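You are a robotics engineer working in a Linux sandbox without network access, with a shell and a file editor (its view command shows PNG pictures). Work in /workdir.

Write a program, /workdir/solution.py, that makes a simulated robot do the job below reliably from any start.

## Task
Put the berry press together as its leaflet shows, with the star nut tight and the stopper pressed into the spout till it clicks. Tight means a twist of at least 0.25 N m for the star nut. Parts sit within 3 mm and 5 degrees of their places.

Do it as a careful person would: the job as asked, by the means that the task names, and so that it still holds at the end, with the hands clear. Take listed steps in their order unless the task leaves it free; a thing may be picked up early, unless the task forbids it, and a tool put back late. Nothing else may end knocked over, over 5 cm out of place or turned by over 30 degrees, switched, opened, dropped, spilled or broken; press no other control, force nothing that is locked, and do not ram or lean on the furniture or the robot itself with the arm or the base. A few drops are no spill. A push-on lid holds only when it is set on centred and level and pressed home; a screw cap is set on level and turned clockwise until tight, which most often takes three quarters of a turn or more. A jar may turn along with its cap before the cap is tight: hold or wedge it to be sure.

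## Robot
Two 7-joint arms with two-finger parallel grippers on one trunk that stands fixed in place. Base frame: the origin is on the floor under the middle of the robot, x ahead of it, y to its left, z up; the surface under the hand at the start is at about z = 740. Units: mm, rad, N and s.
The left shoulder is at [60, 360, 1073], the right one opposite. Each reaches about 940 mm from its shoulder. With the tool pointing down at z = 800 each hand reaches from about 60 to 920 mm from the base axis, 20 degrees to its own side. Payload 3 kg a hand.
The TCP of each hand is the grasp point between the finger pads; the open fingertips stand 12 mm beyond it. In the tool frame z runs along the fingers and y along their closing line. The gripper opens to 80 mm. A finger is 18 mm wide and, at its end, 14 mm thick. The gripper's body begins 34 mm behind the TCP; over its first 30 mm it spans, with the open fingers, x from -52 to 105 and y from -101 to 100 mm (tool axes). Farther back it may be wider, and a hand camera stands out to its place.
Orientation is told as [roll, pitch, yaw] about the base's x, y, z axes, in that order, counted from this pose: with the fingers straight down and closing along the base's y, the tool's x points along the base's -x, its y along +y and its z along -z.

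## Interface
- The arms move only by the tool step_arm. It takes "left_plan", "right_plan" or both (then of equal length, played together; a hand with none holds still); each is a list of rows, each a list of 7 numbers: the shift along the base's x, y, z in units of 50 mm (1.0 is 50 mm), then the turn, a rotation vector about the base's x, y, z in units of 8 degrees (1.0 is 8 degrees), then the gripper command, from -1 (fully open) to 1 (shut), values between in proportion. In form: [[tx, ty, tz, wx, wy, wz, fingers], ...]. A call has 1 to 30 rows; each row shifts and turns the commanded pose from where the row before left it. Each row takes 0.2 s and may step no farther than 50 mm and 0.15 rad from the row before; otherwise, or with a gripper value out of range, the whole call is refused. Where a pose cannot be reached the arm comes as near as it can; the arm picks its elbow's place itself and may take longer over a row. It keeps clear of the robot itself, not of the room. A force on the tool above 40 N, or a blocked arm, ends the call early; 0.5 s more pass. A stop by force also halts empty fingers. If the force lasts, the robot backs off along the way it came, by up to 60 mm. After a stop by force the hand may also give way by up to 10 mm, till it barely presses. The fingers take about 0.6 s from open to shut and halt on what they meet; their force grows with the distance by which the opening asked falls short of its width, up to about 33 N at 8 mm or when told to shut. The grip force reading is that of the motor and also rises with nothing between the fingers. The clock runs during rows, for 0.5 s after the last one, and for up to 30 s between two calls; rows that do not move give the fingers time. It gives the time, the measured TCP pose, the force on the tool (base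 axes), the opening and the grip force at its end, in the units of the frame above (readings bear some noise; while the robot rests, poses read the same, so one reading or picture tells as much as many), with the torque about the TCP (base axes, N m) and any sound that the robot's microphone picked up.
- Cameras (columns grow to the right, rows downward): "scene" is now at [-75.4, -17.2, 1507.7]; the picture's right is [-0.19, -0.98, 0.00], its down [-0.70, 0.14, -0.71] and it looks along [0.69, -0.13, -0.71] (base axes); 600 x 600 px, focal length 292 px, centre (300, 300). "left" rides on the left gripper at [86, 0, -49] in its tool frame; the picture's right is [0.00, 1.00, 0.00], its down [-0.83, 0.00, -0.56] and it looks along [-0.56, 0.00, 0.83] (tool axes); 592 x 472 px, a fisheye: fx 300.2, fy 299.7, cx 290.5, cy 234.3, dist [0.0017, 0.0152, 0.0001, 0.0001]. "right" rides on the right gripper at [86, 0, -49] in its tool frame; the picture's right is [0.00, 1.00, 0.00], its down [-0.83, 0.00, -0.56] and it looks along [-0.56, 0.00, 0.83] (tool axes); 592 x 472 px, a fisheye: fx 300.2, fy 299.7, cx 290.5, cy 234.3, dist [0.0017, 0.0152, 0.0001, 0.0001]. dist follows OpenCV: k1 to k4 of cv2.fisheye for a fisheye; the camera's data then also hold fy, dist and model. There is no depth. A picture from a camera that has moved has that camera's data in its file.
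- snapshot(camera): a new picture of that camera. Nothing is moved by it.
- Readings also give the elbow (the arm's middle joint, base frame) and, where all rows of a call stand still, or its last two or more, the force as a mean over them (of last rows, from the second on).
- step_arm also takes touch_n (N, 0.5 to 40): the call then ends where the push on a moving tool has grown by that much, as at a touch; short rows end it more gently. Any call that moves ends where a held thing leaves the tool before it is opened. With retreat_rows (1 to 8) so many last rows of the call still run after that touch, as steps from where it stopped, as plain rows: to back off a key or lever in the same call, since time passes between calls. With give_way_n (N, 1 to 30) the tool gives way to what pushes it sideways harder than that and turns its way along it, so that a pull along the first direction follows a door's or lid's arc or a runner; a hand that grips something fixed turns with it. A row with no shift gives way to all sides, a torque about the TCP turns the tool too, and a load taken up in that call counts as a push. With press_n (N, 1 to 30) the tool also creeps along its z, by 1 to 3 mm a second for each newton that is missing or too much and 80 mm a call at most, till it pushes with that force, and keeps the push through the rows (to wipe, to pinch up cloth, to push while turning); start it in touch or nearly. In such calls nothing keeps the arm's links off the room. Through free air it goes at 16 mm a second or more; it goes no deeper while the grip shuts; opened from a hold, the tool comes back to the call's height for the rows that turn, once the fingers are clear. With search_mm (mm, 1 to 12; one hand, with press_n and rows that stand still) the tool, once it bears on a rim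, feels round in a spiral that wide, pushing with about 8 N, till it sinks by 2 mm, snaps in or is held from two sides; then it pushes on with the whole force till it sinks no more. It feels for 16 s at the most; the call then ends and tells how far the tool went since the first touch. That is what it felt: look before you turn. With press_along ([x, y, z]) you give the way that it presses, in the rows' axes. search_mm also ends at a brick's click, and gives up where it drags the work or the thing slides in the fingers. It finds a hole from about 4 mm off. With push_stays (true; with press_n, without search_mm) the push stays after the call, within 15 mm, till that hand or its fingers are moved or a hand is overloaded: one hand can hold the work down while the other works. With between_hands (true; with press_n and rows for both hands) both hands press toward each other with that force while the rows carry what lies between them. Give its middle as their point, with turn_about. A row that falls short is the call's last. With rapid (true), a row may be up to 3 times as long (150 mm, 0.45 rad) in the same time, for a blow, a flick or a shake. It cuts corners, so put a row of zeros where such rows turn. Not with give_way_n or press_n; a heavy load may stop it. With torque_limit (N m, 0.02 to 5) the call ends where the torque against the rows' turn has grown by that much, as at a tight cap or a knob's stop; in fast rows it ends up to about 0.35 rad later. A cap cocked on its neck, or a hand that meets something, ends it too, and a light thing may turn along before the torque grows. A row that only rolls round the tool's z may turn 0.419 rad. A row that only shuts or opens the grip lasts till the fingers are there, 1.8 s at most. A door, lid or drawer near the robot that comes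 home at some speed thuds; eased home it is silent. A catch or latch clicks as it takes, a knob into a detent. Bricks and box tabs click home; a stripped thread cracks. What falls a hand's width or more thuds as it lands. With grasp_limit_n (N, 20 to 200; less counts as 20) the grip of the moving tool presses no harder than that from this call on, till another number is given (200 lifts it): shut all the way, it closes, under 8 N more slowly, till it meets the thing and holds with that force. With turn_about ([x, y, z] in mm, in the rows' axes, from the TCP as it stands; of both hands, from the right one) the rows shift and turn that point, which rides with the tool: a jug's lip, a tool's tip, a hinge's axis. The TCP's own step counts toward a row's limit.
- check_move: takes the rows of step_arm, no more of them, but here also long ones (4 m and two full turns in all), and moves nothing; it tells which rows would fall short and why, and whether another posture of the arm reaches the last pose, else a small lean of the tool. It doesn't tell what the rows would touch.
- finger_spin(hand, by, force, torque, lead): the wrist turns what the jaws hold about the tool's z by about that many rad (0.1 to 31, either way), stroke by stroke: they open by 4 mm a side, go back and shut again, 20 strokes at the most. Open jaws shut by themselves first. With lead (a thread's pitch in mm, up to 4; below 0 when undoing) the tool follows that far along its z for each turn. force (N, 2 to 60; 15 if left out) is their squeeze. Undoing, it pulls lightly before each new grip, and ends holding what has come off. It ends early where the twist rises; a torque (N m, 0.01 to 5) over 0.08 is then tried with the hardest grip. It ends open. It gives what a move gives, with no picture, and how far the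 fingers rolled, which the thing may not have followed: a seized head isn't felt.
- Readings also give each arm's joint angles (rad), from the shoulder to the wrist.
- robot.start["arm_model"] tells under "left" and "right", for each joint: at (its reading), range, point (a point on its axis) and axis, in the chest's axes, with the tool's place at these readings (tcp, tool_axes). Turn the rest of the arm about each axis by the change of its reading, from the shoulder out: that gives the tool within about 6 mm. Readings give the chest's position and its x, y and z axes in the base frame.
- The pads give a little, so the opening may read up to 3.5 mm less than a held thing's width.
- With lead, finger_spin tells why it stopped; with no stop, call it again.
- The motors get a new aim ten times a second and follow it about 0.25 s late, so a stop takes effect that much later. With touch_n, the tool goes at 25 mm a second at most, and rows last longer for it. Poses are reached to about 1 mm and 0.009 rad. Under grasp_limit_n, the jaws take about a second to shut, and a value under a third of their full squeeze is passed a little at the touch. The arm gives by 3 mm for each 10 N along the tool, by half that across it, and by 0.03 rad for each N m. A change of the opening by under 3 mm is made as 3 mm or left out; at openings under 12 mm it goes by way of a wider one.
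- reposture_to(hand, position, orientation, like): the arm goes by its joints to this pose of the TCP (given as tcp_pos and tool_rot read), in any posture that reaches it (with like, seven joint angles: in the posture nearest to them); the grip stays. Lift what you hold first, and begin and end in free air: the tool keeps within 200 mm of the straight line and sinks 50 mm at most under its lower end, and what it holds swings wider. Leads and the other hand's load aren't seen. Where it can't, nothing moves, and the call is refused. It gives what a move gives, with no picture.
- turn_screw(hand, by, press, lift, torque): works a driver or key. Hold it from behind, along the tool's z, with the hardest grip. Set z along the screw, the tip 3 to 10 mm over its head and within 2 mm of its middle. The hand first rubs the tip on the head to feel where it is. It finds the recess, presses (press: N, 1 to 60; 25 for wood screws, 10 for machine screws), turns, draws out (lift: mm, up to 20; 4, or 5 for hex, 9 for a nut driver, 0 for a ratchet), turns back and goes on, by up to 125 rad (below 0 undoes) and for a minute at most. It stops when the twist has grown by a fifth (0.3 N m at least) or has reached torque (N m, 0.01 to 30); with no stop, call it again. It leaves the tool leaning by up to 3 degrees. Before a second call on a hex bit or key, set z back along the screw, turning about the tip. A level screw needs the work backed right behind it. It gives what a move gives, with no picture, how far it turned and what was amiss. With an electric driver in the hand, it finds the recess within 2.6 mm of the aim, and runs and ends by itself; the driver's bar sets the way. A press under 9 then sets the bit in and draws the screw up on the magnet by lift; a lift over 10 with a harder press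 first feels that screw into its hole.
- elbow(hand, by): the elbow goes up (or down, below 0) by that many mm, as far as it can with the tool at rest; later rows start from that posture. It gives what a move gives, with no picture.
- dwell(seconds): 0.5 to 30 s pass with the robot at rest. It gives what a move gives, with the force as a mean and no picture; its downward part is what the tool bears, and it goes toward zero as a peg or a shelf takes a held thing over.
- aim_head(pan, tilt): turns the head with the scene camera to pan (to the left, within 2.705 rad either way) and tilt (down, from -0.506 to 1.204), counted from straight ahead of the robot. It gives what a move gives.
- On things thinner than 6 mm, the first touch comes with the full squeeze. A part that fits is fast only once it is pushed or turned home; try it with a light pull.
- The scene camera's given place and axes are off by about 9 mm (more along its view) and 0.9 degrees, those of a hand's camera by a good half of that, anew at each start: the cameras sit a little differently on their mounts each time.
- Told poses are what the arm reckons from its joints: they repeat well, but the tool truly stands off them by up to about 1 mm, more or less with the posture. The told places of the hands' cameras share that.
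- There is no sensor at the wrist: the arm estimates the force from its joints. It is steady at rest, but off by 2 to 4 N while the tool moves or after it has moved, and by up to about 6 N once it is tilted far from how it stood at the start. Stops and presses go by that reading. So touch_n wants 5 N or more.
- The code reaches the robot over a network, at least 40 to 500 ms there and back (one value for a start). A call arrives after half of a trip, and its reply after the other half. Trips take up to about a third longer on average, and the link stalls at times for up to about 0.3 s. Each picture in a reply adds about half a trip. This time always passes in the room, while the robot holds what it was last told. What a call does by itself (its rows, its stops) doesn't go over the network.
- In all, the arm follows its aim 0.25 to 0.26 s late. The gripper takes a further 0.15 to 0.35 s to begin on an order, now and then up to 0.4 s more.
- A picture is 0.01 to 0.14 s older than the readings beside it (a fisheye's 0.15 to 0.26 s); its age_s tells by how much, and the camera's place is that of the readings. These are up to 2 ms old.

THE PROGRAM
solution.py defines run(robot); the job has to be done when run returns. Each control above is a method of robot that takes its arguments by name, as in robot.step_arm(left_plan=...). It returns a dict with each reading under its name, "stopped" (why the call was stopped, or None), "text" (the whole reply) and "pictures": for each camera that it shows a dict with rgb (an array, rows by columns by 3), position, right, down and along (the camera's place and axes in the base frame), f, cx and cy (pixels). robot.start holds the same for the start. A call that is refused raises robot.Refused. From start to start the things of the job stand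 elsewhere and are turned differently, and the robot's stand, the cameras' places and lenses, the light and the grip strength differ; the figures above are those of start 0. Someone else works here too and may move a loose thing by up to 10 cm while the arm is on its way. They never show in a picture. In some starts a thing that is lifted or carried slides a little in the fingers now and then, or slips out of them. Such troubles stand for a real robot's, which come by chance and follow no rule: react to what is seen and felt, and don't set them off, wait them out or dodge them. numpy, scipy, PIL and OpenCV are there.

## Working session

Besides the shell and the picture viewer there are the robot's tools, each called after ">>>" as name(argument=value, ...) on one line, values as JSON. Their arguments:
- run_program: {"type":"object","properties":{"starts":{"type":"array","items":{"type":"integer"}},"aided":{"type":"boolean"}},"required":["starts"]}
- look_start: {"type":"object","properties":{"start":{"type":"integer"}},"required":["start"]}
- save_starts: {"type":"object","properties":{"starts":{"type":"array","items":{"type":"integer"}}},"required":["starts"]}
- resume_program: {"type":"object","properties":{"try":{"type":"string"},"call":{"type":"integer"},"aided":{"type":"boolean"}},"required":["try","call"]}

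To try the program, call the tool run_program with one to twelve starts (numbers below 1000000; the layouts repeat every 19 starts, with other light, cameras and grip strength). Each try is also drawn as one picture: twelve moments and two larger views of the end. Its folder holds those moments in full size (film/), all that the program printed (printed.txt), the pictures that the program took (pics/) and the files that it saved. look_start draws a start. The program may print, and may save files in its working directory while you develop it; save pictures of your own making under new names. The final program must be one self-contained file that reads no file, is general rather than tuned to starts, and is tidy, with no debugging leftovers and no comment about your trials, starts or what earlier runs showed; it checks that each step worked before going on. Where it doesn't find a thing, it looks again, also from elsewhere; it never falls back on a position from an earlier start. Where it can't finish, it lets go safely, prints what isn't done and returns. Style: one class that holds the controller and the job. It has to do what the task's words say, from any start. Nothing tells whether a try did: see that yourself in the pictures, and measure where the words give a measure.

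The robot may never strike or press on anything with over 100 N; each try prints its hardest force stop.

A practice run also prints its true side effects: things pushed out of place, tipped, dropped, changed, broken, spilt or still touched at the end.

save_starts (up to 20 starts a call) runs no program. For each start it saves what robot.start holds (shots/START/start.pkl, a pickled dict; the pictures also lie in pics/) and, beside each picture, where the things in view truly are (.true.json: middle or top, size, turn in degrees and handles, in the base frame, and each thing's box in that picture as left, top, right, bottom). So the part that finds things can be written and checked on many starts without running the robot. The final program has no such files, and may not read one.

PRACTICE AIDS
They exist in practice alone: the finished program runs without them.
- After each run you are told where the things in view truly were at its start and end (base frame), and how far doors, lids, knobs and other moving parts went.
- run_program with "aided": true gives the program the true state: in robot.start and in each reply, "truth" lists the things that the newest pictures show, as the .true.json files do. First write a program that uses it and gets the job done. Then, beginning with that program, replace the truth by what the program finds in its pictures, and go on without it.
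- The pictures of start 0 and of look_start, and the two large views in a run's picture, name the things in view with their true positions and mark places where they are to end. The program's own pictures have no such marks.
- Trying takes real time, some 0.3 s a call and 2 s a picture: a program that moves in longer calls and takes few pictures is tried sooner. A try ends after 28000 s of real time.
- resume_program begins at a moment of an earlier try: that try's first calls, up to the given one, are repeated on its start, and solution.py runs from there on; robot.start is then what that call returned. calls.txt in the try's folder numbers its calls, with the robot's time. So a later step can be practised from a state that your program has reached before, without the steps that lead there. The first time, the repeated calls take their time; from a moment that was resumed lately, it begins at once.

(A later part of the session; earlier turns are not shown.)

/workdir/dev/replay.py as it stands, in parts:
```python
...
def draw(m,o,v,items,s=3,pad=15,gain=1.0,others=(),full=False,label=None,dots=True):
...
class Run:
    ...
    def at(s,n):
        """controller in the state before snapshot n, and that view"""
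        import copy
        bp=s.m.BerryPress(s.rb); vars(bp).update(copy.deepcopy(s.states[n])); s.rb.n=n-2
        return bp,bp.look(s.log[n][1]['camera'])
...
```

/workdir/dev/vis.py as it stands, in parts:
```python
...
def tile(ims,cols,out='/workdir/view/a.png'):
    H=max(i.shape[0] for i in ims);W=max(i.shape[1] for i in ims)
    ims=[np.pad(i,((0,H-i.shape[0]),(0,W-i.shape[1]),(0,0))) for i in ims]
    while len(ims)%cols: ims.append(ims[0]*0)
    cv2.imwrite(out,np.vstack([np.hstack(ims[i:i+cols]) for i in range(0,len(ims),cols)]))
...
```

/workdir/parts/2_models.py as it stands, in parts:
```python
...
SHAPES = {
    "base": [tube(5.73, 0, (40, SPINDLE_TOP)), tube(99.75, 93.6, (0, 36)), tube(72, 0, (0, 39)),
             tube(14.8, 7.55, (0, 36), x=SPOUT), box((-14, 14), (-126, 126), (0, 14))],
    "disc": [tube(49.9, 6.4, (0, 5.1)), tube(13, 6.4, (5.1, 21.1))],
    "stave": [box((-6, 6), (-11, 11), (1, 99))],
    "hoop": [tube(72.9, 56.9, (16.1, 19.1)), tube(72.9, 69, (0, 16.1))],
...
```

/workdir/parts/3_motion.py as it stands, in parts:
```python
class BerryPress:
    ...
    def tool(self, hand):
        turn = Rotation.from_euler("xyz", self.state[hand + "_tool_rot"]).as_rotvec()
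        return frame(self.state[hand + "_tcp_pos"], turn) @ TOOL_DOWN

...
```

```bash
cd /workdir; cat parts/5_survey.py
```

```text
    def find_standing(self, views, thing, centre, reach):
        """Looks for a round part that stands at the centre's height. Notes its pose if it is there."""
        best = 0.14
        for spot, tint in self.spots(views, thing.name, SHAPES[thing.name], centre, reach, 3, self.obstacles(thing)):
            near = sorted(views, key=lambda view: norm(view.told[:3, 3] - spot))[:2]
            pose, likeness = self.refine(near, thing, frame(spot), max(0.8, norm(near[0].told[:3, 3] - spot) / 280))
            if likeness > 0.35 and likeness * tint > best:
                best, thing.pose, thing.lost = likeness * tint, pose, False

    def refine(self, views, thing, pose, step):
        """Seeks a part within 14 mm of a pose, in steps so long. Returns its pose and the likeness there."""
        solids, others = SHAPES[thing.name], self.obstacles(thing)
        poses = all_round(pose, 8)[:8] if thing.name == "nut" else [pose]
        spread = (3, 3, 1, 1.5, 1.5) if tilt_of(pose) > 0.001 else (3, 3, 0, 0, 0)
        pose = self.scan(views, solids, poses, lattice(step, 14, 14), others)
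        pivot = frame(middle_of(thing.name, pose)[:3, 3])
        pose = self.fit(views, solids, pose, (*spread, 3 * (thing.name in ("nut", "stave"))), (3, 2, 1.5), others, pivot)
        return pose, self.likeness(views, solids, pose, others=others)[0]

    def find_tumbled(self, views, thing, centre):
        """Looks for a part that may lie or lean anyhow. Notes its pose if it is there."""
        name, solids, others, best = thing.name, SHAPES[thing.name], self.obstacles(thing), 0.0
        for pose, tint in self.guesses(views, thing, centre, (170, 170)):
            poses = all_round(pose, 12)[:{"stave": 15, "nut": 5}.get(name, 1)]
            pose = self.scan(views, solids, poses, lattice(1.5, 3, 3, 6), others)
            spread = (3, 3, 3, 6, 6, 8 * (len(poses) > 1))
            pose = self.fit(views, solids, pose, spread, (4, 3, 3, 2, 1.5), others, middle_of(name, pose))
            likeness = self.likeness(views, solids, pose, others=others)[0]
            if likeness > 0.37 and likeness * tint ** 0.5 > best and carry(pose, skin(solids, 4))[:, 2].min() > TABLE - 3:
                best, thing.pose, thing.lost = likeness * tint ** 0.5, pose, False
        if name in REVERSIBLE and thing.pose[2, 2] < 0:
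            thing.pose = reverse(name, thing.pose)
        for floor in (TABLE, TABLE + BLOCK_TOP * (name == "washer")):
            if tilt_of(thing.pose) < 4 * DEG and abs(thing.pose[2, 3] - floor) < 2.5:
                thing.pose = upright(*middle_of(name, thing.pose)[:2, 3], floor, yaw_of(thing.pose))

    # ------------------------------------------------------------------ getting to know the table

    def add(self, name, pose, lost=False, slot=None):
        self.things.append(SimpleNamespace(name=name, pose=pose, lost=lost, slot=slot, seat=None))
        return self.things[-1]

    def named(self, name):
        return [thing for thing in self.things if thing.name == name]

    def loose(self):
        return [thing for thing in self.things if thing.name in GRIPS and thing.seat is None]

    def free_seats(self, name):
        return [seat for seat in SEATS[name] if not any(thing.seat is seat for thing in self.things)]

    def spot_base(self, view, reach):
        spots = self.spots([view], "base", [tube(99, 0, (0, 36))], self.bench[:3, 3], reach, 1)
        if not spots or spots[0][1] < 0.25:
            raise RuntimeError("the base of the press is not in sight")
        return spots[0][0]

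    def see_base(self, view):
        """The pose of the empty base as one picture shows it."""
        spot = self.spot_base(view, (190, 190))
        poses = [upright(*spot, yaw * DEG) for yaw in range(-12, 13, 3)]
        pose = self.scan([view], SHAPES["base"], poses, lattice(2, 12, 12))
        return self.fit([view], SHAPES["base"], pose, (10, 10, 10, 1, 1, 3))

    def table_views(self, hand):
        """Two pictures that cover this hand's half of the table."""
        return [self.view_of(hand, carry(self.bench, (x, 270 * SIDES[hand], 0)), 434, pitch=-15 * DEG) for x in (-45, 195)]

    def whole_table(self, z=0.0):
        return carry(self.bench, (95, 0, z)), (345, 630)

    def calibrate(self, hand, views):
        """Fits the base's pose and the camera's mount to pictures of the base from several sides."""
        self.bench = frame(self.spot_base(views[0], (190, 190)))
        middle = self.bench[:3, 3] + 40 * UP
        views = views + [self.view_of(hand, middle, 290, SIDES[hand] * yaw * DEG) for yaw in (55, -120, 0)]
        self.travel(hand, tool_at(middle + (-95, 0, 95)))
        views.append(self.look(hand))
        seeds = [self.see_base(view) for view in views]
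        start = upright(*seeds[-1][:2, 3], TABLE, yaw_of(seeds[-1]))
        pose = self.fit(views, SHAPES["base"], start, (30, 30, 0, 0, 0, 5), (2, 5, 4, 3, 2, 1.5, 1.5), seeds=seeds)
        if np.median([self.likeness([view], SHAPES["base"], pose) for view in views]) < 0.55:
            raise RuntimeError("the pictures of the base do not agree")
        self.base[hand] = self.bench = self.named("base")[0].pose = pose

    def survey(self):
        """Finds the base, calibrates both hands on it and finds everything else on the table."""
        for hand in HANDS:
            self.move(hand, at_least(self.aim[hand], 1080))
            self.park(hand)
        if self.doubt:
            self.send("aim_head", pan=self.dice.uniform(-0.4, 0.4), tilt=0.8)
        self.things, self.base, views = [], {}, []
        self.bench = frame(self.spot_base(self.look("scene"), (400, 500)))
        base = self.add("base", self.bench)
        for hand in HANDS:
            views += self.table_views(hand)
            self.calibrate(hand, views[-2:])
        self.find_furniture(views)
        for name in ("hoop", "disc", "plunger", "nut", "spacer", "spacer", "washer", "stopper"):
            self.find_standing(views, self.add(name, self.bench, lost=True), *self.whole_table(BLOCK_TOP * (name == "washer")))
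        self.see_block(views)
        base.seat = SEATS["base"][0]
        for thing in self.loose():
            if thing.lost:
                raise RuntimeError(f"the {thing.name} is not in sight")

    def find_furniture(self, views):
        """Finds the leaflet, the pumpkin and the rack with its staves."""
        poses = [self.bench @ upright(225, 0, 0, yaw * DEG) for yaw in range(-10, 11, 2)]
        leaflet = self.scan(views, SHAPES["leaflet"], poses, lattice(3, 45, 135), self.obstacles())
        self.add("leaflet", self.fit(views, SHAPES["leaflet"], leaflet, (5, 5, 0, 0, 0, 2)))
        for spot, _ in self.spots(views, "pumpkin", SHAPES["pumpkin"], *self.whole_table(), 1, self.obstacles()):
            self.add("pumpkin", frame(spot))
        for spot, _ in self.spots(views, "stave", [tube(80, 0, (0, 70))], *self.whole_table(), 1, self.obstacles()):
            self.add("rack", frame(spot))
            for slot in SLOTS:
                self.add("stave", frame(spot) @ slot, slot=slot)
            if self.find_rack(views, 90, 42):
                return
        raise RuntimeError("the rack of staves is not in sight")

    def find_rack(self, views, turn, reach):
        """Seeks the rack up to turn degrees and reach mm from its last pose."""
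        rack = self.named("rack")[0]
        near = sorted(views, key=lambda view: apart(view.told, rack.pose))[:2]
        tops = [box((-6, 6), (-11, 11), (99, 100), thing.slot) for thing in self.things if thing.slot is not None]
        poses = [rack.pose @ upright(yaw=yaw * DEG) for yaw in range(-turn, turn, 4)]
        return self.see_rack(near, self.scan(near, SHAPES["rack"] + tops, poses, lattice(3, reach, reach)))

    def see_rack(self, views, pose):
        """Refines the pose of the rack and the staves in it. Tells whether they are there."""
        rack, staves = self.named("rack")[0], [thing for thing in self.things if thing.slot is not None]
        solids = SHAPES["rack"] + [solid for stave in staves for solid in placed(stave.slot, SHAPES["stave"])]
        others = self.obstacles(rack, *staves)
        pose = self.scan(views, solids, [pose], lattice(1, 4, 4), others)
        pose = self.fit(views, solids, pose, (3, 3, 0, 0, 0, 3), (3, 2, 1.5), others)
        if self.likeness(views, solids, pose, others=others)[0] < 0.3:
            return False
        rack.pose = pose
        for stave in staves:
            stave.pose = pose @ stave.slot
        return True

    def see_block(self, views):
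        """Finds how the block under the washer is turned."""
        washer = self.named("washer")[0]
        if not washer.lost and abs(washer.pose[2, 3] - TABLE - BLOCK_TOP) < 0.01:
            self.things = [thing for thing in self.things if thing.name != "block"]
            poses = all_round(upright(*washer.pose[:2, 3], TABLE), 4)[:45]
            self.add("block", self.scan(views, SHAPES["block"], poses, lattice(1, 2, 2), self.obstacles()))

    def look_over(self, place):
        """Checks the loose things round a place, and looks there for those that have got away."""
        views, rack = self.views_round(place), self.named("rack")[0]
        if len(views) < 2:
            return
        if norm((rack.pose[:3, 3] - place)[:2]) < 220 and not self.see_rack(views, rack.pose):
            self.find_rack(views, 32, 105)
        for thing in self.loose():
            if not thing.lost and norm((thing.pose[:3, 3] - place)[:2]) < 150:
                pose, likeness = self.refine(views, thing, thing.pose, 2)
                if likeness < 0.3 or apart(pose, thing.pose) > 5:
                    thing.lost, thing.slot = True, None
        for thing in self.loose():
            if thing.lost:
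                self.find_tumbled(views, thing, place)
                if thing.name == "washer":
                    self.see_block(views)
                for seat in self.free_seats(thing.name) if not thing.lost else ():
                    if thing.name not in ("nut", "stopper") and is_at(thing.name, thing.pose, self.bench @ seat):
                        thing.seat = seat

    def search_table(self, thing):
        """Looks for a part wherever its colour shows, and after repeated failure all over the table."""
        views = [view for hand in HANDS for view in self.table_views(hand)]
        places = [pose[:3, 3] for pose, _ in self.guesses(views, thing, *self.whole_table())]
        if self.doubt > 2:
            places += list(carry(self.bench, grid((-110, 170), (-450, -150, 150, 450), 0).reshape(-1, 3)))
        while places and thing.lost:
            self.look_over(places[0])
            places = [place for place in places if norm((place - places[0])[:2]) > 100]
```

```bash
cd /workdir; cat parts/6_handling.py
```

```text
    # ------------------------------------------------------------------ picking up and putting down

    def hand_room(self, opening, width, thing):
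        """A gauge for a hand that shuts on a thing, which lets the fingers come 3 mm nearer than the rest."""
        wide, shut, body = self.gauge(fingers(opening)), self.gauge(fingers(width), thing), self.gauge(HAND)
        return lambda tool: min(wide(tool) + 3, shut(tool) + 3, body(tool))

    def weigh_grip(self, hand, tool, room):
        """Lifts a grip clear of what the thing lies on. Returns its cost and pose, or None if it has no room."""
        lift = 0
        while (gap := room(raised(tool, lift))) < 4.2:
            lift += max(0.5, 4.2 - gap)
            if lift > 6:
                return None
        tool = raised(tool, lift)
        gaps = [room(raised(backed(tool, back), up)) for back, up in ((8, 0), (20, 0), (40, 0), (40, 40), (40, 80))]
        if min(gaps) < 4.2:
            return None
        cost = norm(tool[:3, 3] - SHOULDERS[hand]) / 30 + 3 * abs(winding(hand, tool)[1]) + tilt_of(tool @ TOOL_DOWN) * 10
        return cost + 3 * lift - 2 * min(*gaps, 18) + 5 * self.whim(), tool

    def plan_grip(self, thing, mouths):
        """The best way to take a thing, or None. If it can be, it is one that serves for one of these mouths."""
        poses = [thing.pose] + [reverse(thing.name, thing.pose)] * (thing.name in REVERSIBLE)
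        rooms = cache(lambda width, spare: self.hand_room(width + spare, width, thing))
        for direct in (True, False):
            plans = []
            for hand, pose, grip in product(HANDS, poses, grips(thing.name)):
                tool = pose @ grip.pose
                if tilt_of(tool @ TOOL_DOWN) > STEEPEST or not in_reach(hand, tool):
                    continue
                if direct != (grip.direct and any(in_reach(hand, self.bench @ mouth @ grip.pose) for mouth in mouths)):
                    continue
                for spare in (18, 10, 4.5):
                    if found := self.weigh_grip(hand, tool, rooms(grip.width, spare)):
                        plans.append(SimpleNamespace(cost=found[0] + grip.cost - spare, hand=hand, tool=found[1], thing=thing,
                                                     pose=pose, width=grip.width, spare=spare, direct=direct))
                        break
            for plan in sorted(plans, key=lambda plan: plan.cost)[:16]:
                if self.reaches(plan.hand, plan.tool):
                    return plan
        return None

    def approach(self, plan):
        """Hovers over a thing and looks at it. Tells whether it lies near enough to where it was planned for."""
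        hand, thing = plan.hand, plan.thing
        self.opening[hand] = plan.width + plan.spare
        self.travel(hand, backed(plan.tool, 40))
        view, thing.pose = self.look(hand), plan.pose
        if thing.slot is None:
            pose, likeness = self.refine([view], thing, thing.pose, 0.8)
            thing.lost = likeness < 0.3
            if not thing.lost:
                thing.pose = pose
        else:
            thing.lost = not self.see_rack([view], self.named("rack")[0].pose)
        if thing.lost:
            raise RuntimeError(f"the {thing.name} is not where it was")
        if thing.name == "nut":
            plan.tool = frame((thing.pose - plan.pose)[:3, 3]) @ plan.tool
        else:
            plan.tool = thing.pose @ inv(plan.pose) @ plan.tool
        return apart(thing.pose, plan.pose) < 5

    def grasp(self, plan):
        """Comes down on a thing, shuts the fingers and notes how it lies in them."""
        hand, thing, tool = plan.hand, plan.thing, plan.tool
        self.move(hand, backed(tool, 24), stride=10)
        free = self.feel(hand, tool, 12, 8) or apart(self.aim[hand], tool) < 2
        if free:
            self.grip(hand, 0)
        if not free or abs(self.width(hand) + 0.8 - plan.width) > 2.5 + plan.width / 15:
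            thing.lost, thing.slot = True, None
            self.grip(hand, plan.width + plan.spare)
            self.move(hand, backed(tool, 40), stride=10)
            raise RuntimeError(f"the fingers missed the {thing.name}")
        view, thing.slot = self.look(hand), None
        self.load = SimpleNamespace(thing=thing, pose=inv(tool) @ thing.pose, width=self.width(hand))
        if tilt_of(thing.pose) > 0.001:
            self.see_load(view)
        else:
            pose = view.tool @ self.load.pose
            pose = upright(*pose[:2, 3], thing.pose[2, 3], yaw_of(pose))
            spread = (1, 1, 0, 0, 0, 2 * (thing.name in ("nut", "stave")))
            self.load.pose = inv(view.tool) @ self.fit([view], SHAPES[thing.name], pose, spread, others=self.obstacles())

    def see_load(self, view):
        """Measures how the held thing lies in the fingers, as it may have slid or swung."""
        solids, others = SHAPES[self.load.thing.name], self.obstacles()
        before = view.tool @ self.load.pose
        swung = [view.tool @ frame(turn=(0, angle * DEG, 0)) @ self.load.pose for angle in np.arange(-12, 13, 1.5)]
        slid = self.scan([view], solids, swung, lattice(0.8, 5, 0, 10) @ view.tool[:3, :3].T, others)
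        poses = [self.fit([view], solids, pose, (2, 0.7, give, 1.5, 3, 0), (4, 3, 2, 1.5, 1.5), others, view.tool)
                 for pose, give in ((before, 0), (slid, 2))]
        kept, moved = (self.likeness([view], solids, pose, others=others)[0] for pose in poses)
        if max(kept, moved) < 0.18:
            raise RuntimeError(f"the {self.load.thing.name} has shifted in the fingers")
        self.load.pose = inv(view.tool) @ poses[bool(moved > kept + 0.08)]

    def take(self, name, mouths):
        """Picks up a part so that it can go into one of these mouths, first standing it up if need be."""
        for _ in range(6):
            things = [thing for thing in self.loose() if thing.name == name and not thing.lost]
            things.sort(key=lambda thing: apart(thing.pose, self.bench) + (thing.slot is not None) * (500 + 200 * self.whim()))
            plan = next(filter(None, (self.plan_grip(thing, mouths) for thing in things)), None)
            if not plan:
                for thing in things:
                    thing.lost = thing.slot is None
                break
            if self.approach(plan):
                self.grasp(plan)
                if plan.direct:
                    return
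                self.put_down()
        raise RuntimeError(f"no hand can get at the {name}")

    def release(self):
        opening = self.load.width + (5 if self.load.thing.name == "stave" else 18)
        thing = self.let_go()
        self.grip(self.hand, opening)
        return thing

    def tool_for(self, pose):
        """The tool pose that brings the held thing to this pose."""
        return pose @ inv(self.load.pose)

    def resting_place(self):
        """A pose for the held thing on a free part of the table, as nearly upright as the hand allows."""
        hand, name = self.hand, self.load.thing.name
        places = carry(self.bench, grid(range(-160, 200, 30), range(-480, 481, 30), 0).reshape(-1, 3))
        gaps = clearance(self.obstacles(), places + 3 * UP) - max(solid.half[0] for solid in SHAPES[name])
        cost = norm(places - self.aim[hand][:3, 3], axis=1) / 12 + norm(places - self.bench[:3, 3], axis=1) / 12
        cost += np.abs(norm(places - SHOULDERS[hand], axis=1) - 600) / 8 - np.minimum(gaps, 100)
        room = self.hand_room(self.load.width + 18, self.load.width, self.load.thing)
        for lean in (0, 90) if name == "stave" else (0, 10, 20, 30, 40, 90, 100):
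            rests = [frame(turn=side * lean * DEG * self.load.pose[1, :3]) for side in (1, -1)[:1 + bool(lean)]]
            rests = [raised(rest, -carry(rest, skin(SHAPES[name], 4))[:, 2].min()) for rest in rests]
            for place in places[np.argsort(cost + 10 * self.doubt * self.dice.random(len(cost)))[:20]]:
                tools = [raised(self.tool_for(turned @ rest), 1) for turned in all_round(frame(place), 30) for rest in rests]
                for tool in sorted(tools, key=lambda tool: abs(winding(hand, tool)[1])):
                    if tilt_of(tool @ TOOL_DOWN) < STEEPEST + 5 * DEG and in_reach(hand, tool) and room(tool) > 4:
                        if self.reaches(hand, tool):
                            return tool @ self.load.pose
        raise RuntimeError(f"there is no room to put the {name} down")

    def put_down(self):
        hand, pose = self.hand, self.resting_place()
        self.travel(hand, self.tool_for(raised(pose, 20)))
        self.see_load(self.look(hand))
        self.move(hand, self.tool_for(raised(pose, 8)), stride=6)
        self.feel(hand, self.tool_for(raised(pose, -1)), 6, 6)
        thing = self.release()
        self.move(hand, backed(self.aim[hand], 40), stride=12)
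        thing.pose = pose if tilt_of(pose) > 45 * DEG else upright(*pose[:2, 3], TABLE, yaw_of(pose))
        thing.lost = False

    # ------------------------------------------------------------------ fitting

    def best_of(self, tools):
        """The one of these tool poses at the press that has room and suits the arm best, or None."""
        hand, room = self.hand, self.gauge(self.moving(self.hand))
        tools = [(tool, room(tool)) for tool in tools if in_reach(hand, tool)]
        tools.sort(key=lambda pair: abs(winding(hand, pair[0])[1]) - pair[1] / 8 - self.camera_out(pair[0]) / 25)
        return next((tool for tool, gap in tools if gap > 1.5 and self.reaches(hand, tool)), None)

    def camera_out(self, tool):
        """How far the camera is from the spindle."""
        return norm((tool @ CAMERA - self.bench)[:2, 3])

    def best_mouth(self, mouths):
        tool = self.best_of([self.tool_for(raised(self.bench @ mouth, 5)) for mouth in mouths])
        return None if tool is None else raised(tool @ self.load.pose, -5)

    def steer(self, goal, tolerance):
        """Brings the held thing to a pose by sight. Returns how high over it the thing then is."""
        hand, name = self.hand, self.load.thing.name
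        for _ in range(5):
            view = self.look(hand)
            self.see_load(view)
            now = view.tool @ self.load.pose
            others = self.obstacles(*self.named("base")) + placed(now, SHAPES[name])
            seen = self.fit([view], SHAPES["base"], self.bench, (0.5, 0.5, 0, 0, 0, 0), (2, 1.5), others)
            aim = seen @ inv(self.bench) @ goal
            miss = aim[:3, 3] - now[:3, 3]
            if norm(turn_of(aim @ inv(now))) > 2 * DEG:
                tool = aim @ inv(now) @ self.aim[hand]
                if self.gauge(HAND)(tool) < 1:
                    raise RuntimeError(f"the {name} has swung in the fingers")
                self.move(hand, tool, stride=6)
            elif norm(miss[:2]) > tolerance or abs(miss[2]) > 3:
                self.move(hand, frame(miss) @ self.aim[hand], stride=6)
            else:
                return -miss[2]
        return 0.0

    def enter(self, mouth, depth, touch, hover=7):
        """Brings the held thing to a mouth and lowers it in, aiming anew and a little aside if it lands on the rim."""
        hand, name = self.hand, self.load.thing.name
        if mouth is None:
            raise RuntimeError(f"the {hand} hand cannot get the {name} to its place")
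        self.travel(hand, self.tool_for(raised(mouth, max(hover, 12))))
        for shift in (0, 0, -0.8, 0.8, 0.8j, -0.8j, -1.6, 1.6, 1.6j, -1.6j):
            height = hover + self.steer(mouth @ upright(shift.real, shift.imag, hover), 0.5)
            level = self.aim[hand][2, 3] - height
            if hover > 10:
                self.move(hand, raised(self.aim[hand], 8 - height), stride=12)
            down = raised(self.aim[hand], level - depth - self.aim[hand][2, 3])
            if self.feel(hand, down, 7, touch) or self.aim[hand][2, 3] < level - 3.5:
                return
            self.move(hand, at_least(self.aim[hand], level + hover), stride=12)
        raise RuntimeError(f"the {name} does not go into its place")

    def lower(self, seat):
        """Lowers the held thing toward its seat as far as the hand has room."""
        hand, room = self.hand, self.gauge(gripper(self.load.width))
        tool, lowest = self.aim[hand], self.tool_for(self.bench @ seat)[2, 3] + 1.5
        while tool[2, 3] > lowest and room(raised(tool, -1)) > 2.5:
            tool = raised(tool, -1)
        if tool is not self.aim[hand]:
            self.feel(hand, tool, 15, 12)

    def confirm(self, thing, seat):
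        """Checks by sight that a part sits in its seat, and is neither held up above it nor gone."""
        name, solids, others = thing.name, SHAPES[thing.name], self.obstacles(thing)
        poses = all_round(self.bench @ seat, 5)[:12 if name == "nut" else 1]
        for rise in (0, 40):
            if rise:
                self.move(self.hand, raised(self.aim[self.hand], rise), stride=15)
            views = [self.look(self.hand)]
            pose = self.scan(views, solids, poses, lattice(1, 1, 1, 8) + 5 * UP, others)
            pose = self.fit(views, solids, pose, (0.7, 0.7, 1, 1, 1, 0), (2, 1.5), others)
            if is_at(name, pose, self.bench @ seat) and self.likeness(views, solids, pose, others=others)[0] > 0.2:
                thing.pose, thing.seat, thing.lost = self.bench @ seat, seat, False
                return
        raise RuntimeError(f"the {name} does not sit in its place")
```

```bash
cd /workdir; cat parts/7_job.py; cat dev/mk.sh dev/exp.sh dev/drop.py dev/e2.py; ls dev
```

```text
    # ------------------------------------------------------------------ the job

    def slide_on(self, name):
        """Threads a part on the spindle, lowers it as far as the palm allows and lets it slide home."""
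        seat, mouths = self.free_seats(name)[0], all_round(upright(z=SPINDLE_TOP))
        self.take(name, mouths)
        self.enter(self.best_mouth(mouths), 8, 11)
        self.lower(seat)
        self.confirm(self.release(), seat)

    def set_stave(self):
        """Starts a stave in a socket and lets it down the last bit, as the fingers do not fit between staves.

        The sockets farthest from the rack come first, so that no stave is carried over the others.
        """
        seats = sorted(self.free_seats("stave"), key=lambda seat: -apart(self.bench @ seat, self.named("rack")[0].pose))
        self.take("stave", [mouth for seat in seats for mouth in all_round(raised(seat, 18), 180)])
        for seat in seats:
            mouth = self.best_mouth(all_round(raised(seat, 18), 180))
            if mouth is not None:
                break
        inside = mouth is not None and self.camera_out(self.tool_for(mouth)) < 60
        self.enter(mouth, 6.5, 9, 82 if inside else 7)
        stave = self.release()
        if inside:
            self.move(self.hand, raised(self.aim[self.hand], 80))
        self.confirm(stave, seat)

    def set_hoop(self):
        """Brings the hoop down over the staves with the hand leaning past the spindle."""
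        seat = SEATS["hoop"][0]
        mouths = all_round(raised(seat, 16))
        self.take("hoop", mouths)
        self.enter(self.best_mouth(mouths), 6.5, 8)
        self.confirm(self.release(), seat)

    def screw_nut(self):
        mouths = all_round(upright(z=SPINDLE_TOP))
        self.take("nut", mouths)
        hand, nut = self.hand, self.load.thing
        if norm((nut.pose - self.bench)[:2, 3]) > 4:
            self.enter(self.best_mouth(mouths), 8, 11)
            self.feel(hand, raised(self.aim[hand], -10), 5, 6)
        self.let_go()
        self.opening[hand] = 72
        for _ in range(8):
            self.send("finger_spin", hand=hand, by=31, force=20, torque=0.5, lead=1.75)
            self.follow(hand, self.tool(hand))
            if self.state["stopped"]:
                break
        if "twist" not in str(self.state["stopped"]):
            raise RuntimeError("the nut does not get tight")
        self.confirm(nut, SEATS["nut"][0])

    def press_stopper(self):
        """Stands the stopper in the spout and presses on its top, leaning out to clear the hoop."""
        seat = SEATS["stopper"][0]
        mouths = all_round(raised(seat, 11))
        self.take("stopper", mouths)
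        self.enter(self.best_mouth(mouths), 7, 7)
        hand, stopper = self.hand, self.release()
        self.move(hand, backed(self.aim[hand], 30), stride=10)
        self.grip(hand, 0)
        tips = self.best_of([self.bench @ turned @ tool_at((4.4, 0, 41), 0, 20 * DEG) for turned in all_round(seat)])
        if tips is None:
            raise RuntimeError("the fingers cannot get on top of the stopper")
        self.travel(hand, raised(tips, 12))
        self.feel(hand, raised(tips, -2), 5, 5)
        self.sounds = []
        for _ in range(16):
            if not self.play(hand, [raised(self.aim[hand], -1)]) or self.sounds:
                break
        self.move(hand, raised(tips, 15), stride=5)
        if not any("snap" in sound or "click" in sound for sound in self.sounds[-1:]):
            raise RuntimeError("the stopper did not click")
        self.opening[hand] = 50
        self.move(hand, raised(tips, 25), stride=5)
        self.confirm(stopper, seat)

    def empty_hand(self):
        """Sets down what is held, on the table or else on whatever is right below, and lifts the hand clear."""
        hand = self.hand
        if self.load:
            try:
                self.grip(hand, 0)
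                self.put_down()
            except self.troubles as trouble:
                print(trouble)
        if self.load:
            self.feel(hand, raised(self.aim[hand], TABLE - self.aim[hand][2, 3]), 15, 7)
            self.release()
        self.move(hand, raised(self.aim[hand], 30), stride=15)

    def recover(self, place):
        """Looks over the place of a trouble and finds again what has got away."""
        lost = [thing for thing in self.loose() if thing.lost]
        if not lost:
            self.look_over(place)
        for thing in lost:
            if thing.lost:
                self.look_over(thing.pose[:3, 3])
        for thing in self.loose():
            if thing.lost:
                self.search_table(thing)

    def undone(self):
        return [name for name in SEATS if self.free_seats(name)]

    def assemble(self):
        steps = {"base": self.survey, "stave": self.set_stave, "hoop": self.set_hoop,
                 "nut": self.screw_nut, "stopper": self.press_stopper}
        while self.undone() and self.doubt < TRIES:
            try:
                place = self.aim[self.hand][:3, 3]
                self.empty_hand()
                if self.doubt and "base" not in self.undone():
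                    self.recover(place)
                for name in self.undone()[:1]:
                    steps.get(name, partial(self.slide_on, name))()
                self.doubt = 0
            except self.troubles as trouble:
                print(f"Trouble: {trouble}.")
                self.doubt += 1
        for finish in (self.empty_hand, *(partial(self.park, hand) for hand in HANDS)):
            try:
                finish()
            except self.troubles as trouble:
                print(f"Trouble: {trouble}.")
        print("Not done: " + ", ".join(self.undone()) + "." if self.undone() else "The press is put together.")


def run(robot):
    BerryPress(robot).assemble()
#!/bin/sh
cd /workdir; cat parts/[1-9]_*.py > solution.py
[ "$1" = final ] || cat dev/dbg.py >> solution.py
python3 -m py_compile solution.py && rm -rf __pycache__
#!/bin/sh
# dev/exp.sh FILE : parts + dbg + FILE (which may override Traced methods)
cd /workdir; cat parts/[1-9]_*.py dev/dbg.py "$1" > solution.py; python3 -m py_compile solution.py && rm -rf __pycache__


def play(s, hand, poses, **options):
    """test only: lets go of the load on purpose in mid travel"""
    k = getattr(s, 'drop_in', None)
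    if k is None or not s.load or s.load.hand != hand or len(poses) < 6 or options: return BerryPress.play(s, hand, poses, **options)
    s.drop_in = None; k = min(k, len(poses) - 3); batch = poses[:k + 3]; rows = s.rows(hand, batch)
    for row in rows[k:]: row[6] = 1 - min(80, s.load.width + 14) / 40
    s.send('step_arm', **{hand + '_plan': rows}); s.aim[hand] = s.tool(hand); s.opening[hand] = min(80, s.load.width + 14)
    thing = s.let_go(); thing.lost = True
    s.trace.append((s.now(), 'dropped', thing.name, k))
    raise RuntimeError(f'the {thing.name} was dropped for the test')
Traced.play = play


def assemble(s):
    rng = np.random.default_rng(int(s.robot.start['left_tcp_pos'][0] * 10))
    steps = s.steps(); steps[0][1](); steps[1][1]()
    rack = s.named('rack')[0].pose
    order = sorted(range(12), key=lambda k: -apart(s.bench @ SOCKETS[k], rack))
    jobs = [(lambda k=k: s.set_stave(k), n % 2 == 0) for n, k in enumerate(order)] + [(st[1], True) for st in steps[14:]]
    for job, drop in jobs:
        s.drop_in = int(rng.integers(0, 10)) if drop else None
        before = [t for t in s.things if t.lost]
        try: job()
        except RuntimeError as e:
            new = [t for t in s.things if t.lost and not any(t is b for b in before)]
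            if not new:
                print(e)
                if s.load:
                    h = s.load.hand; s.move(h, raised(s.aim[h], 30)); s.grip(h, 60); t = s.let_go(); t.lost = True; new = [t]
                else: continue
            t = new[0]; n = s.now()
            try: s.views_round(t.pose[:3, 3])
            except RuntimeError as e: print('views', e)
            s.trace.append((s.now(), 'sample', t.name, n, t.pose, s.state.get('truth'), [i for i, x in enumerate(s.things) if x is t][0]))
            t.name0 = t.name; t.seated = True
Traced.assemble = assemble
ba.py
base.py
cal0.pkl
cal1.pkl
dbg.py
dims.py
drop.py
e1.py
e2.py
e3.py
exp.sh
geo.py
mk.sh
mont.py
off.py
r1.py
r2.py
replay.py
samples.py
t1.py
t2.py
t3.py
t4.py
t5.py
t6.py
t7.py
u1.py
u2.py
u3.py
u4.py
vis.py
w1.py
w2.py
w3.py
w4.py
```

```bash
cd /workdir/dev; cat dbg.py replay.py w3.py w4.py; ls ../runs | tail -20
```

```text
class Logged:
    def __init__(s, robot):
        s.r = robot; s.start = robot.start; s.Refused = robot.Refused; s.log = [('start', {}, {k: v for k, v in robot.start.items() if k != 'pictures'})]
    def __getattr__(s, name):
        def call(**kw):
            try: r = getattr(s.r, name)(**kw)
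            except s.Refused as e:
                s.log.append((name, kw, {'refused': str(e)})); raise
            q = {k: v for k, v in r.items() if k != 'pictures'}
            if name == 'snapshot': q['pictures'] = {c: {k: v for k, v in p.items() if k != 'rgb'} for c, p in r['pictures'].items()}
            s.log.append((name, kw, q)); return r
        return call


class Traced(BerryPress):
    def __init__(s, robot):
        s.states = {}; s.trace = []
        super().__init__(robot)
    def now(s): return getattr(s.robot, 'n', None) if 'n' in vars(s.robot) else len(s.robot.log) - 1
    def look(s, camera):
        import copy
        state = copy.deepcopy({k: v for k, v in vars(s).items() if k not in ('robot', 'states', 'trace', 'state', 'views', 'troubles')})
        view = super().look(camera)
        s.states[s.now()] = state
        return view
    def likeness(s, views, solids, pose, shifts=np.zeros((1, 3)), others=()):
        r = super().likeness(views, solids, pose, shifts, others)
        if len(shifts) == 1: s.trace.append((s.now(), 'like', [n for n, v in SHAPES.items() if v is solids], float(r[0]), pose))
        return r


def traced(name):
    def method(s, *a, **k):
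        simple = lambda x: x if isinstance(x, (str, int, float, bool, np.bool_, type(None))) else getattr(x, 'name', None)
        s.trace.append((s.now(), '>' + name, [simple(x) for x in a]))
        try: r = getattr(BerryPress, name)(s, *a, **k)
        except RuntimeError as e:
            s.trace.append((s.now(), '!' + name, str(e))); raise
        s.trace.append((s.now(), '<' + name, dict(vars(r), thing=None) if name == 'plan_grip' and r else simple(r), s.load and s.load.pose.copy())); return r
    setattr(Traced, name, method)


for _name in vars(BerryPress):
    if _name[0] != '_' and _name not in 'look likeness tool width send follow play path move feel grip obstacles open_pixels table_colour eye project marks scan match fit tint spots add named loose tool_for check_load rows solids moving gauge whim tint_from_above evidence free_seats undone hand_room weigh_grip camera_out whole_table'.split(): traced(_name)


def run(robot):
    import pickle
    robot = Logged(robot); job = Traced(robot)
    try: job.assemble()
    finally:
        pickle.dump(robot.log, open('log.pkl', 'wb')); pickle.dump((job.states, job.trace), open('trace.pkl', 'wb'))
"""replay: from replay import *; m,bp,rb=setup('017_start0',cur=False); bp.assemble()"""
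import sys,json,pickle,time,glob,types,os; sys.path.insert(0,'/workdir/dev')
import numpy as np, cv2
np.set_printoptions(suppress=True,linewidth=200,precision=2)
from vis import tile
if os.path.exists('/workdir/view/a.png') and not os.environ.get('O'): os.remove('/workdir/view/a.png')
class End(BaseException): pass
class Rob:
    class Refused(Exception): pass
    def __init__(s,run):
        s.dir='/workdir/runs/'+run; s.log=pickle.load(open(s.dir+'/log.pkl','rb')); s.start=s.log[0][2]; s.n=0; s.stop=10**9
        fs=sorted([f for f in glob.glob(s.dir+'/pics/*.png') if not os.path.basename(f).startswith('000')],key=lambda f:int(os.path.basename(f).split('_')[0])); sn=[i for i,x in enumerate(s.log) if x[0]=='snapshot']; s.pic=dict(zip(sn,fs))
        if len(fs)!=len(sn): print('pics',len(fs),'snapshots',len(sn))
    def __getattr__(s,name):
        def call(**kw):
            s.n+=1
            if s.n>=len(s.log) or s.n>s.stop: raise End()
            nm,k,r=s.log[s.n]
            if nm!=name: print('DIVERGED at',s.n,name,'vs',nm); raise End()
            if 'refused' in r: raise s.Refused(r['refused'])
            if name=='snapshot':
                c=kw['camera']; r=dict(r); p=dict(r['pictures'][c]); p['rgb']=cv2.imread(s.pic[s.n])[:,:,::-1].copy(); r['pictures']={c:p}
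            return r
        return call
def module(src):
    m=types.ModuleType('sol'); exec(src,m.__dict__); return m
def cur(): return module(''.join(open(f).read() for f in sorted(glob.glob('/workdir/parts/[1-9]_*.py'))))
def setup(run,current=False):
    m=cur() if current else module(open(f'/workdir/runs/{run}/solution.py').read())
    rb=Rob(run); return m,m.BerryPress(rb),rb
def go(bp):
    try: bp.assemble()
    except End: pass
def hook(bp,name,after):
    f=getattr(bp,name)
    def g(*a,**k):
        r=f(*a,**k); after(r,*a,**k); return r
    setattr(bp,name,g)
def six(p):
    from scipy.spatial.transform import Rotation
    return np.r_[p[:3,3],Rotation.from_matrix(p[:3,:3]).as_rotvec()*180/np.pi]
def draw(m,o,v,items,s=3,pad=15,gain=1.0,others=(),full=False,label=None,dots=True):
    uv=np.concatenate([o.project(v,m.carry(p,o.marks(v,so,p,others)[:,:3])) for so,p in items]) if items else np.zeros((0,2))
    if full or not len(uv): lo=np.zeros(2,int); hi=np.array(v.image.shape[1::-1])
    else: lo=np.maximum(uv.min(0)-pad,0).astype(int); hi=np.minimum(uv.max(0)+pad,v.image.shape[1::-1]).astype(int)
    im=v.image*(0.75+0.25*v.mask[...,None])
    im=(255*np.clip(im[lo[1]:hi[1],lo[0]:hi[0],::-1]/200.*gain,0,1)**.8).astype(np.uint8)
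    if s>20: s=s/max(im.shape[:2])
    im=cv2.resize(im,None,fx=s,fy=s,interpolation=cv2.INTER_CUBIC)
    if dots:
        for p in (uv-lo+.5)*s-.5: cv2.circle(im,tuple(int(round(x*4)) for x in p),4,(255,255,0),-1,cv2.LINE_AA,2)
    im=cv2.rotate(im,cv2.ROTATE_180) if v.camera!='scene' else im
    if label: im=np.ascontiguousarray(im); cv2.putText(im,str(label),(3,14),0,.5,(0,0,255),1,cv2.LINE_AA)
    return im
def calls(rb,a,b,hand=None):
    for i in range(a,min(b,len(rb.log))):
        nm,k,r=rb.log[i]
        if nm in('snapshot','dwell','check_move'): continue
        h=hand or k.get('hand') or ('left' if 'left_plan' in k else 'right')
        if 'refused' in r: print(i,nm,r); continue
        print(i,nm[:5],h[0],len(k.get(h+'_plan',[])),k.get('touch_n',''),np.array(r[h+'_tcp_pos']),np.array(r[h+'_tool_rot'])*180/np.pi,'F',np.array(r[h+'_contact_force']),'w',r[h+'_gripper_width'],(r['stopped'] or '')[:30],[t for t in r['text'].splitlines() if t.startswith('heard')] or '')
def retrace(run):
    """makes trace.pkl for a run that has none (final builds need log.pkl)"""
    src=open(f'/workdir/runs/{run}/solution.py').read().split('\nclass Logged')[0]
    m=module(src+open('/workdir/dev/dbg.py').read()); rb=Rob(run); bp=m.Traced(rb); go(bp)
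    pickle.dump((bp.states,bp.trace),open(rb.dir+'/trace.pkl','wb'))
class Run:
    def __init__(s,run,m=None):
        s.m=m or cur(); s.rb=Rob(run); s.states,s.trace=pickle.load(open(s.rb.dir+'/trace.pkl','rb')); s.log=s.rb.log
    def at(s,n):
        """controller in the state before snapshot n, and that view"""
        import copy
        bp=s.m.BerryPress(s.rb); vars(bp).update(copy.deepcopy(s.states[n])); s.rb.n=n-2
        return bp,bp.look(s.log[n][1]['camera'])
    def show(s,a=0,b=10**9,only=None):
        for t in s.trace:
            if a<=t[0]<=b and (not only or t[1].strip('<>!') in only or t[1][0]=='!'):
                if t[1]=='like': print(t[0],'like',t[2],round(t[3],2),six(t[4]))
                elif t[1][0]=='<': print(*t[:3],'' if t[3] is None else six(np.diag([-1.,1,-1,1])@t[3]))
                else: print(*t)
from replay import *
import sys
def summary(run):
    R=Run(run); m=R.m; out=[]
    for t in R.trace:
        if t[1]=='<plan_grip' and t[2]:
            p=t[2]; g=m.inv(p['pose'])@p['tool']@m.TOOL_DOWN
            out.append(f"\n{t[0]} {p['hand'][0]} w{p['width']}+{p['spare']} {'D' if p['direct'] else 'FETCH'} tilt{m.tilt_of(p['tool']@m.TOOL_DOWN)*57.3:.0f} tw{m.winding(p['hand'],p['tool'])[1]:.1f}")
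        elif t[1]=='<plan_grip': out.append(f'\n{t[0]} noplan')
        elif t[1]=='>steer': out.append('s')
        elif t[1]=='>confirm': out.append(t[2][0])
        elif t[1]=='>straighten' and R.log[min(t[0]+2,len(R.log)-1)][0]=='reposture_to': out.append('REPOST')
        elif t[1] in('>put_down','>look_over','>search_table','>find_rack'): out.append(t[1])
        elif t[1] in ('!take','!enter','!confirm','!survey','!screw_nut','!press_stopper','!put_down','!recover'): out.append(f'{t[1]}@{t[0]} {t[2]}')
    print(run,' '.join(out))
    return R
if __name__=='__main__':
    for r in sys.argv[1:]: summary(r)
from replay import *
R=Run('025_start0'); m=R.m
calls(R.rb,526,575); R.show(526,575,['see_load','grasp'])
print('...'); calls(R.rb,664,707); R.show(664,707,['see_load','grasp'])
ims=[]
for n in [n for n in sorted(R.states) if 530<n<560 or 668<n]:
    bp,v=R.at(n); it=[(m.SHAPES['base'],bp.bench)]
    if bp.load:
        bp.see_load(v); it=[(m.SHAPES['stopper'],v.tool@bp.load.pose)]
    else: it=[(m.SHAPES['stopper'],bp.bench@m.SEATS['stopper'][0])]
    ims.append(draw(m,bp,v,it,s=300,pad=40,gain=2.2,label=n))
tile(ims[:10],5)
019_start10
019_start11
019_start2
019_start3
019_start4
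019_start5
019_start6
019_start7
019_start8
019_start9
020_start0
021_start12
021_start13
021_start14
021_start15
022_start0
023_start0
024_start0
025_start0
025_start5
```

```bash
cd /workdir/dev; python3 w4.py 2>&1 | cut -c1-200 | head -90
```

```text
527 step_ l 3  [ 559.7  -60.2 1030.1] [  0.    0.  166.9] F [ 0.1 -1.  -2.7] w 39.5  
528 repos l 0  [ 559.1  -60.6 1030.3] [  0.     0.   166.79] F [ 0.4  0.3 -1.8] w 39.5  
529 step_ l 24  [432.   65.9 802.5] [  0.11 -19.88 -44.98] F [ 0.6  0.5 -1.9] w 39.5  
532 step_ l 3  [435.   61.6 787.3] [ -0.29 -20.11 -44.81] F [-0.4 -0.2 -1.4] w 39.5  
533 step_ l 11 8 [440.6  56.4 764.4] [ -0.4  -20.11 -44.81] F [-1.5 -0.2  0.8] w 39.5  
534 step_ l 1  [440.6  56.4 764.5] [ -0.29 -20.11 -44.86] F [-1.7 -0.1  0.6] w 19.8  
538 step_ l 8  [443.6 -58.1 812.3] [ -0.17 -20.23 -30.19] F [-0.6 -1.1  1.5] w 20.5  
541 step_ l 3  [447.3 -60.2 806.3] [ -0.17 -20.23 -30.19] F [-1.  -0.3 -0.1] w 20.8  
544 step_ l 10 7 [447.4 -60.5 800.5] [ -0.17 -20.23 -30.19] F [-1.   0.2 -0.2] w 20.8 stopped in row 8 (left hand):  
545 step_ l 2  [447.2 -60.6 806.3] [ -0.17 -20.23 -30.19] F [-0.3 -0.6 -1.4] w 20.8  
548 step_ l 2  [447.5 -59.6 806.3] [ -0.17 -20.23 -30.19] F [-0.8 -1.2 -0.9] w 20.8  
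551 step_ l 10 7 [447.5 -59.6 800.6] [ -0.17 -20.23 -30.19] F [-1.1 -0.1  0.5] w 20.8 stopped in row 8 (left hand):  
552 step_ l 2  [447.5 -59.7 806.6] [ -0.17 -20.23 -30.19] F [-0.5 -0.1 -2.7] w 20.8  
555 step_ l 2  [447.4 -60.7 806.3] [ -0.17 -20.23 -30.19] F [-0.9  0.4 -2.5] w 20.8  
558 step_ l 2  [446.3 -60.3 806.5] [ -0.17 -20.23 -30.19] F [-0.4  0.2 -2. ] w 20.8  
561 step_ l 2  [447.9 -60.3 805.7] [ -0.17 -20.23 -30.19] F [-1.3 -0.2 -1.5] w 20.8  
564 step_ l 2  [447.6 -60.6 806.4] [ -0.17 -20.23 -30.19] F [-1.7  0.  -1.4] w 20.8  
567 step_ l 2  [447.7 -60.6 806.5] [ -0.17 -20.23 -30.19] F [-1.3 -0.2 -0.7] w 20.8  
568 step_ l 10 7 [447.3 -60.4 800.5] [ -0.17 -20.23 -30.19] F [-1.7 -0.5 -0.4] w 20.8 stopped in row 8 (left hand):  
569 step_ l 2  [447.5 -60.4 806.2] [ -0.17 -20.23 -30.19] F [-1.9 -1.  -2.1] w 20.8  
572 step_ l 2  [448.7 -60.6 806.1] [ -0.17 -20.23 -30.19] F [-1.7 -1.3 -2.1] w 20.8  
531 >grasp [None]
536 <grasp None [ -5.71   0.44 -24.06   8.11  18.91  44.49]
540 >see_load [None]
540 <see_load None [ -8.9    0.53 -21.51   8.51  20.37  44.38]
543 >see_load [None]
543 <see_load None [ -8.93   0.49 -21.52   8.38  20.43  44.35]
547 >see_load [None]
547 <see_load None [ -9.01   0.47 -21.48   8.3   20.7   44.31]
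550 >see_load [None]
550 <see_load None [ -8.95   0.48 -21.5    8.19  20.61  44.3 ]
554 >see_load [None]
554 <see_load None [ -8.98   0.51 -21.49   8.26  20.7   44.3 ]
557 >see_load [None]
557 <see_load None [ -9.03   0.49 -21.47   8.3   20.79  44.3 ]
560 >see_load [None]
560 <see_load None [ -8.99   0.51 -21.47   8.38  20.76  44.31]
563 >see_load [None]
563 <see_load None [ -8.93   0.51 -21.48   8.4   20.64  44.33]
566 >see_load [None]
566 <see_load None [ -9.     0.51 -21.46   8.4   20.79  44.31]
571 >see_load [None]
571 <see_load None [ -9.01   0.51 -21.46   8.41  20.83  44.31]
574 >see_load [None]
574 <see_load None [ -9.01   0.51 -21.45   8.43  20.85  44.31]
...
665 step_ l 17  [399.5  74.8 801.8] [ -0.06 -19.71 -89.78] F [-1.6  0.  -0.6] w 40.8  
668 step_ l 3  [401.9  67.3 787. ] [  0.29 -19.82 -89.9 ] F [-1.5  0.7  0.7] w 40.8  
669 step_ l 11 8 [402.2  59.4 764.1] [  0.29 -19.82 -89.9 ] F [-0.2  0.6  0.1] w 40.8  
670 step_ l 1  [402.2  59.5 764.2] [  0.29 -19.82 -89.9 ] F [-0.2  0.3  0.1] w 20.0  
674 step_ l 12  [443.9 -58.1 811.3] [  0.4  -20.   -30.31] F [-0.1 -1.   0.5] w 20.5  
677 step_ l 4  [445.1 -59.  806.8] [  0.11 -17.7  -30.08] F [0.2 0.2 0.9] w 20.8  
680 step_ l 2  [445.2 -59.  806.8] [  0.11 -17.7  -30.08] F [0.2 0.3 0.8] w 20.8  
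683 step_ l 2  [445.  -57.9 806.8] [  0.11 -17.7  -30.08] F [ 0.4 -0.3  0.8] w 20.8  
686 step_ l 11 7 [444.7 -58.6 793.6] [ -0.11 -17.82 -30.08] F [ 0.3 -2.6  1.7] w 20.8  
687 step_ l 1  [444.9 -57.7 792.2] [  0.4  -17.59 -30.19] F [ 0.6 -0.3  0.1] w 37.7  
688 step_ l 4  [436.5 -53.6 820.5] [  0.4  -17.59 -30.19] F [-0.4 -0.5 -3.1] w 37.7  
689 step_ l 1  [436.6 -53.6 820.5] [  0.4  -17.59 -30.19] F [-0.5 -0.3 -3.2] w 0.0  
691 step_ l 4  [449.5 -61.4 817.2] [  0.17 -19.77 -30.19] F [-1.3  0.6 -0.5] w 0.0  
692 step_ l 14 5 [450.1 -61.6 806.6] [  0.17 -19.77 -30.19] F [-0.1 -1.8  0.9] w 0.0 stopped in row 14 (left hand): 
693 step_ l 1  [450.1 -61.7 806.5] [  0.11 -19.88 -30.19] F [ 0.  -2.   2.9] w 0.0  
694 step_ l 1  [450.3 -61.8 806.5] [  0.11 -19.88 -30.08] F [ 0.1 -1.5  5. ] w 0.0  
695 step_ l 1  [450.4 -62.  806.4] [  0.11 -19.88 -30.08] F [-0.7 -0.8  7. ] w 0.0  
696 step_ l 1  [450.1 -62.1 806.4] [  0.11 -20.   -30.08] F [ 0.  -0.9  8.8] w 0.0  
697 step_ l 1  [450.4 -62.4 806.4] [  0.11 -20.   -30.08] F [-1.1  0.  10.9] w 0.0  
698 step_ l 1  [450.  -62.1 805.4] [  0.   -20.   -30.08] F [-1.2 -0.3 11.4] w 0.0  ['heard: snap']
699 step_ l 6  [449.  -62.2 821.5] [  0.11 -19.77 -30.19] F [-1.   0.8 -3.3] w 0.0  
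700 step_ l 3  [449.1 -62.1 831.1] [ -0.29 -20.   -29.97] F [ 0.   0.8 -3.1] w 50.4  
703 step_ l 3  [448.7 -62.1 861.1] [ -0.29 -20.   -29.97] F [ 0.1 -0.7 -3.6] w 50.4  
704 step_ l 6  [ 448.7  -62.4 1029.8] [ -0.29 -19.88 -30.02] F [-0.3 -2.1 -1.9] w 50.4  
705 repos l 0  [ 448.6  -62.8 1029.8] [ -0.4  -19.71 -29.79] F [-0.7  0.3 -2.6] w 50.4  
706 step_ l 14  [ 540.1  360.4 1130.5] [-0.11  0.   -0.11] F [-0.9 -0.4 -1. ] w 50.4  
667 >grasp [None]
672 <grasp None [ -5.84   0.32 -23.21  15.26  15.72  89.08]
676 >see_load [None]
676 <see_load None [ -4.98   0.37 -23.41  13.48  14.11  89.26]
679 >see_load [None]
679 <see_load None [ -4.91   0.21 -23.41  13.44  14.19  89.24]
682 >see_load [None]
682 <see_load None [ -4.93   0.16 -23.42  13.38  14.13  89.25]
685 >see_load [None]
685 <see_load None [ -4.96   0.14 -23.4   13.49  14.23  89.24]
```

View /workdir/view/a.png

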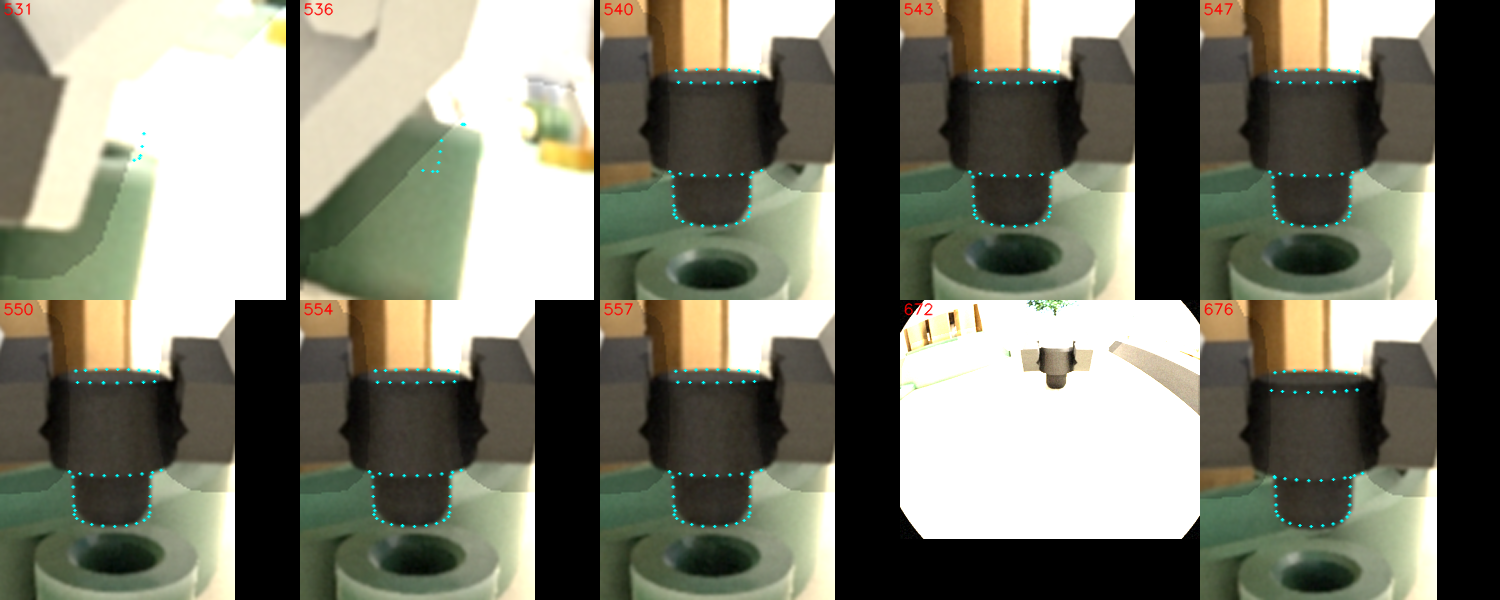

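```bash
cd /workdir/dev; cat > w5.py <<'EOF'
from replay import *
ims=[]
for run in ('025_start0','025_start5'):
    R=Run(run); m=R.m
    for t in R.trace:
        if t[1]=='<grasp':
            n=t[0]; 
            nx=[k for k in sorted(R.states) if k>n][0]
            if R.states[nx]['load'] and R.states[nx]['load'].thing.name=='stopper':
                for k in (n,nx):
                    bp,v=R.at(k); ims.append(draw(m,bp,v,[(m.SHAPES['stopper'],v.tool@t[3])],s=480,pad=25,gain=2.6,label=k))
tile(ims,3)
EOF
python3 w5.py
```

```text
(no output)
```

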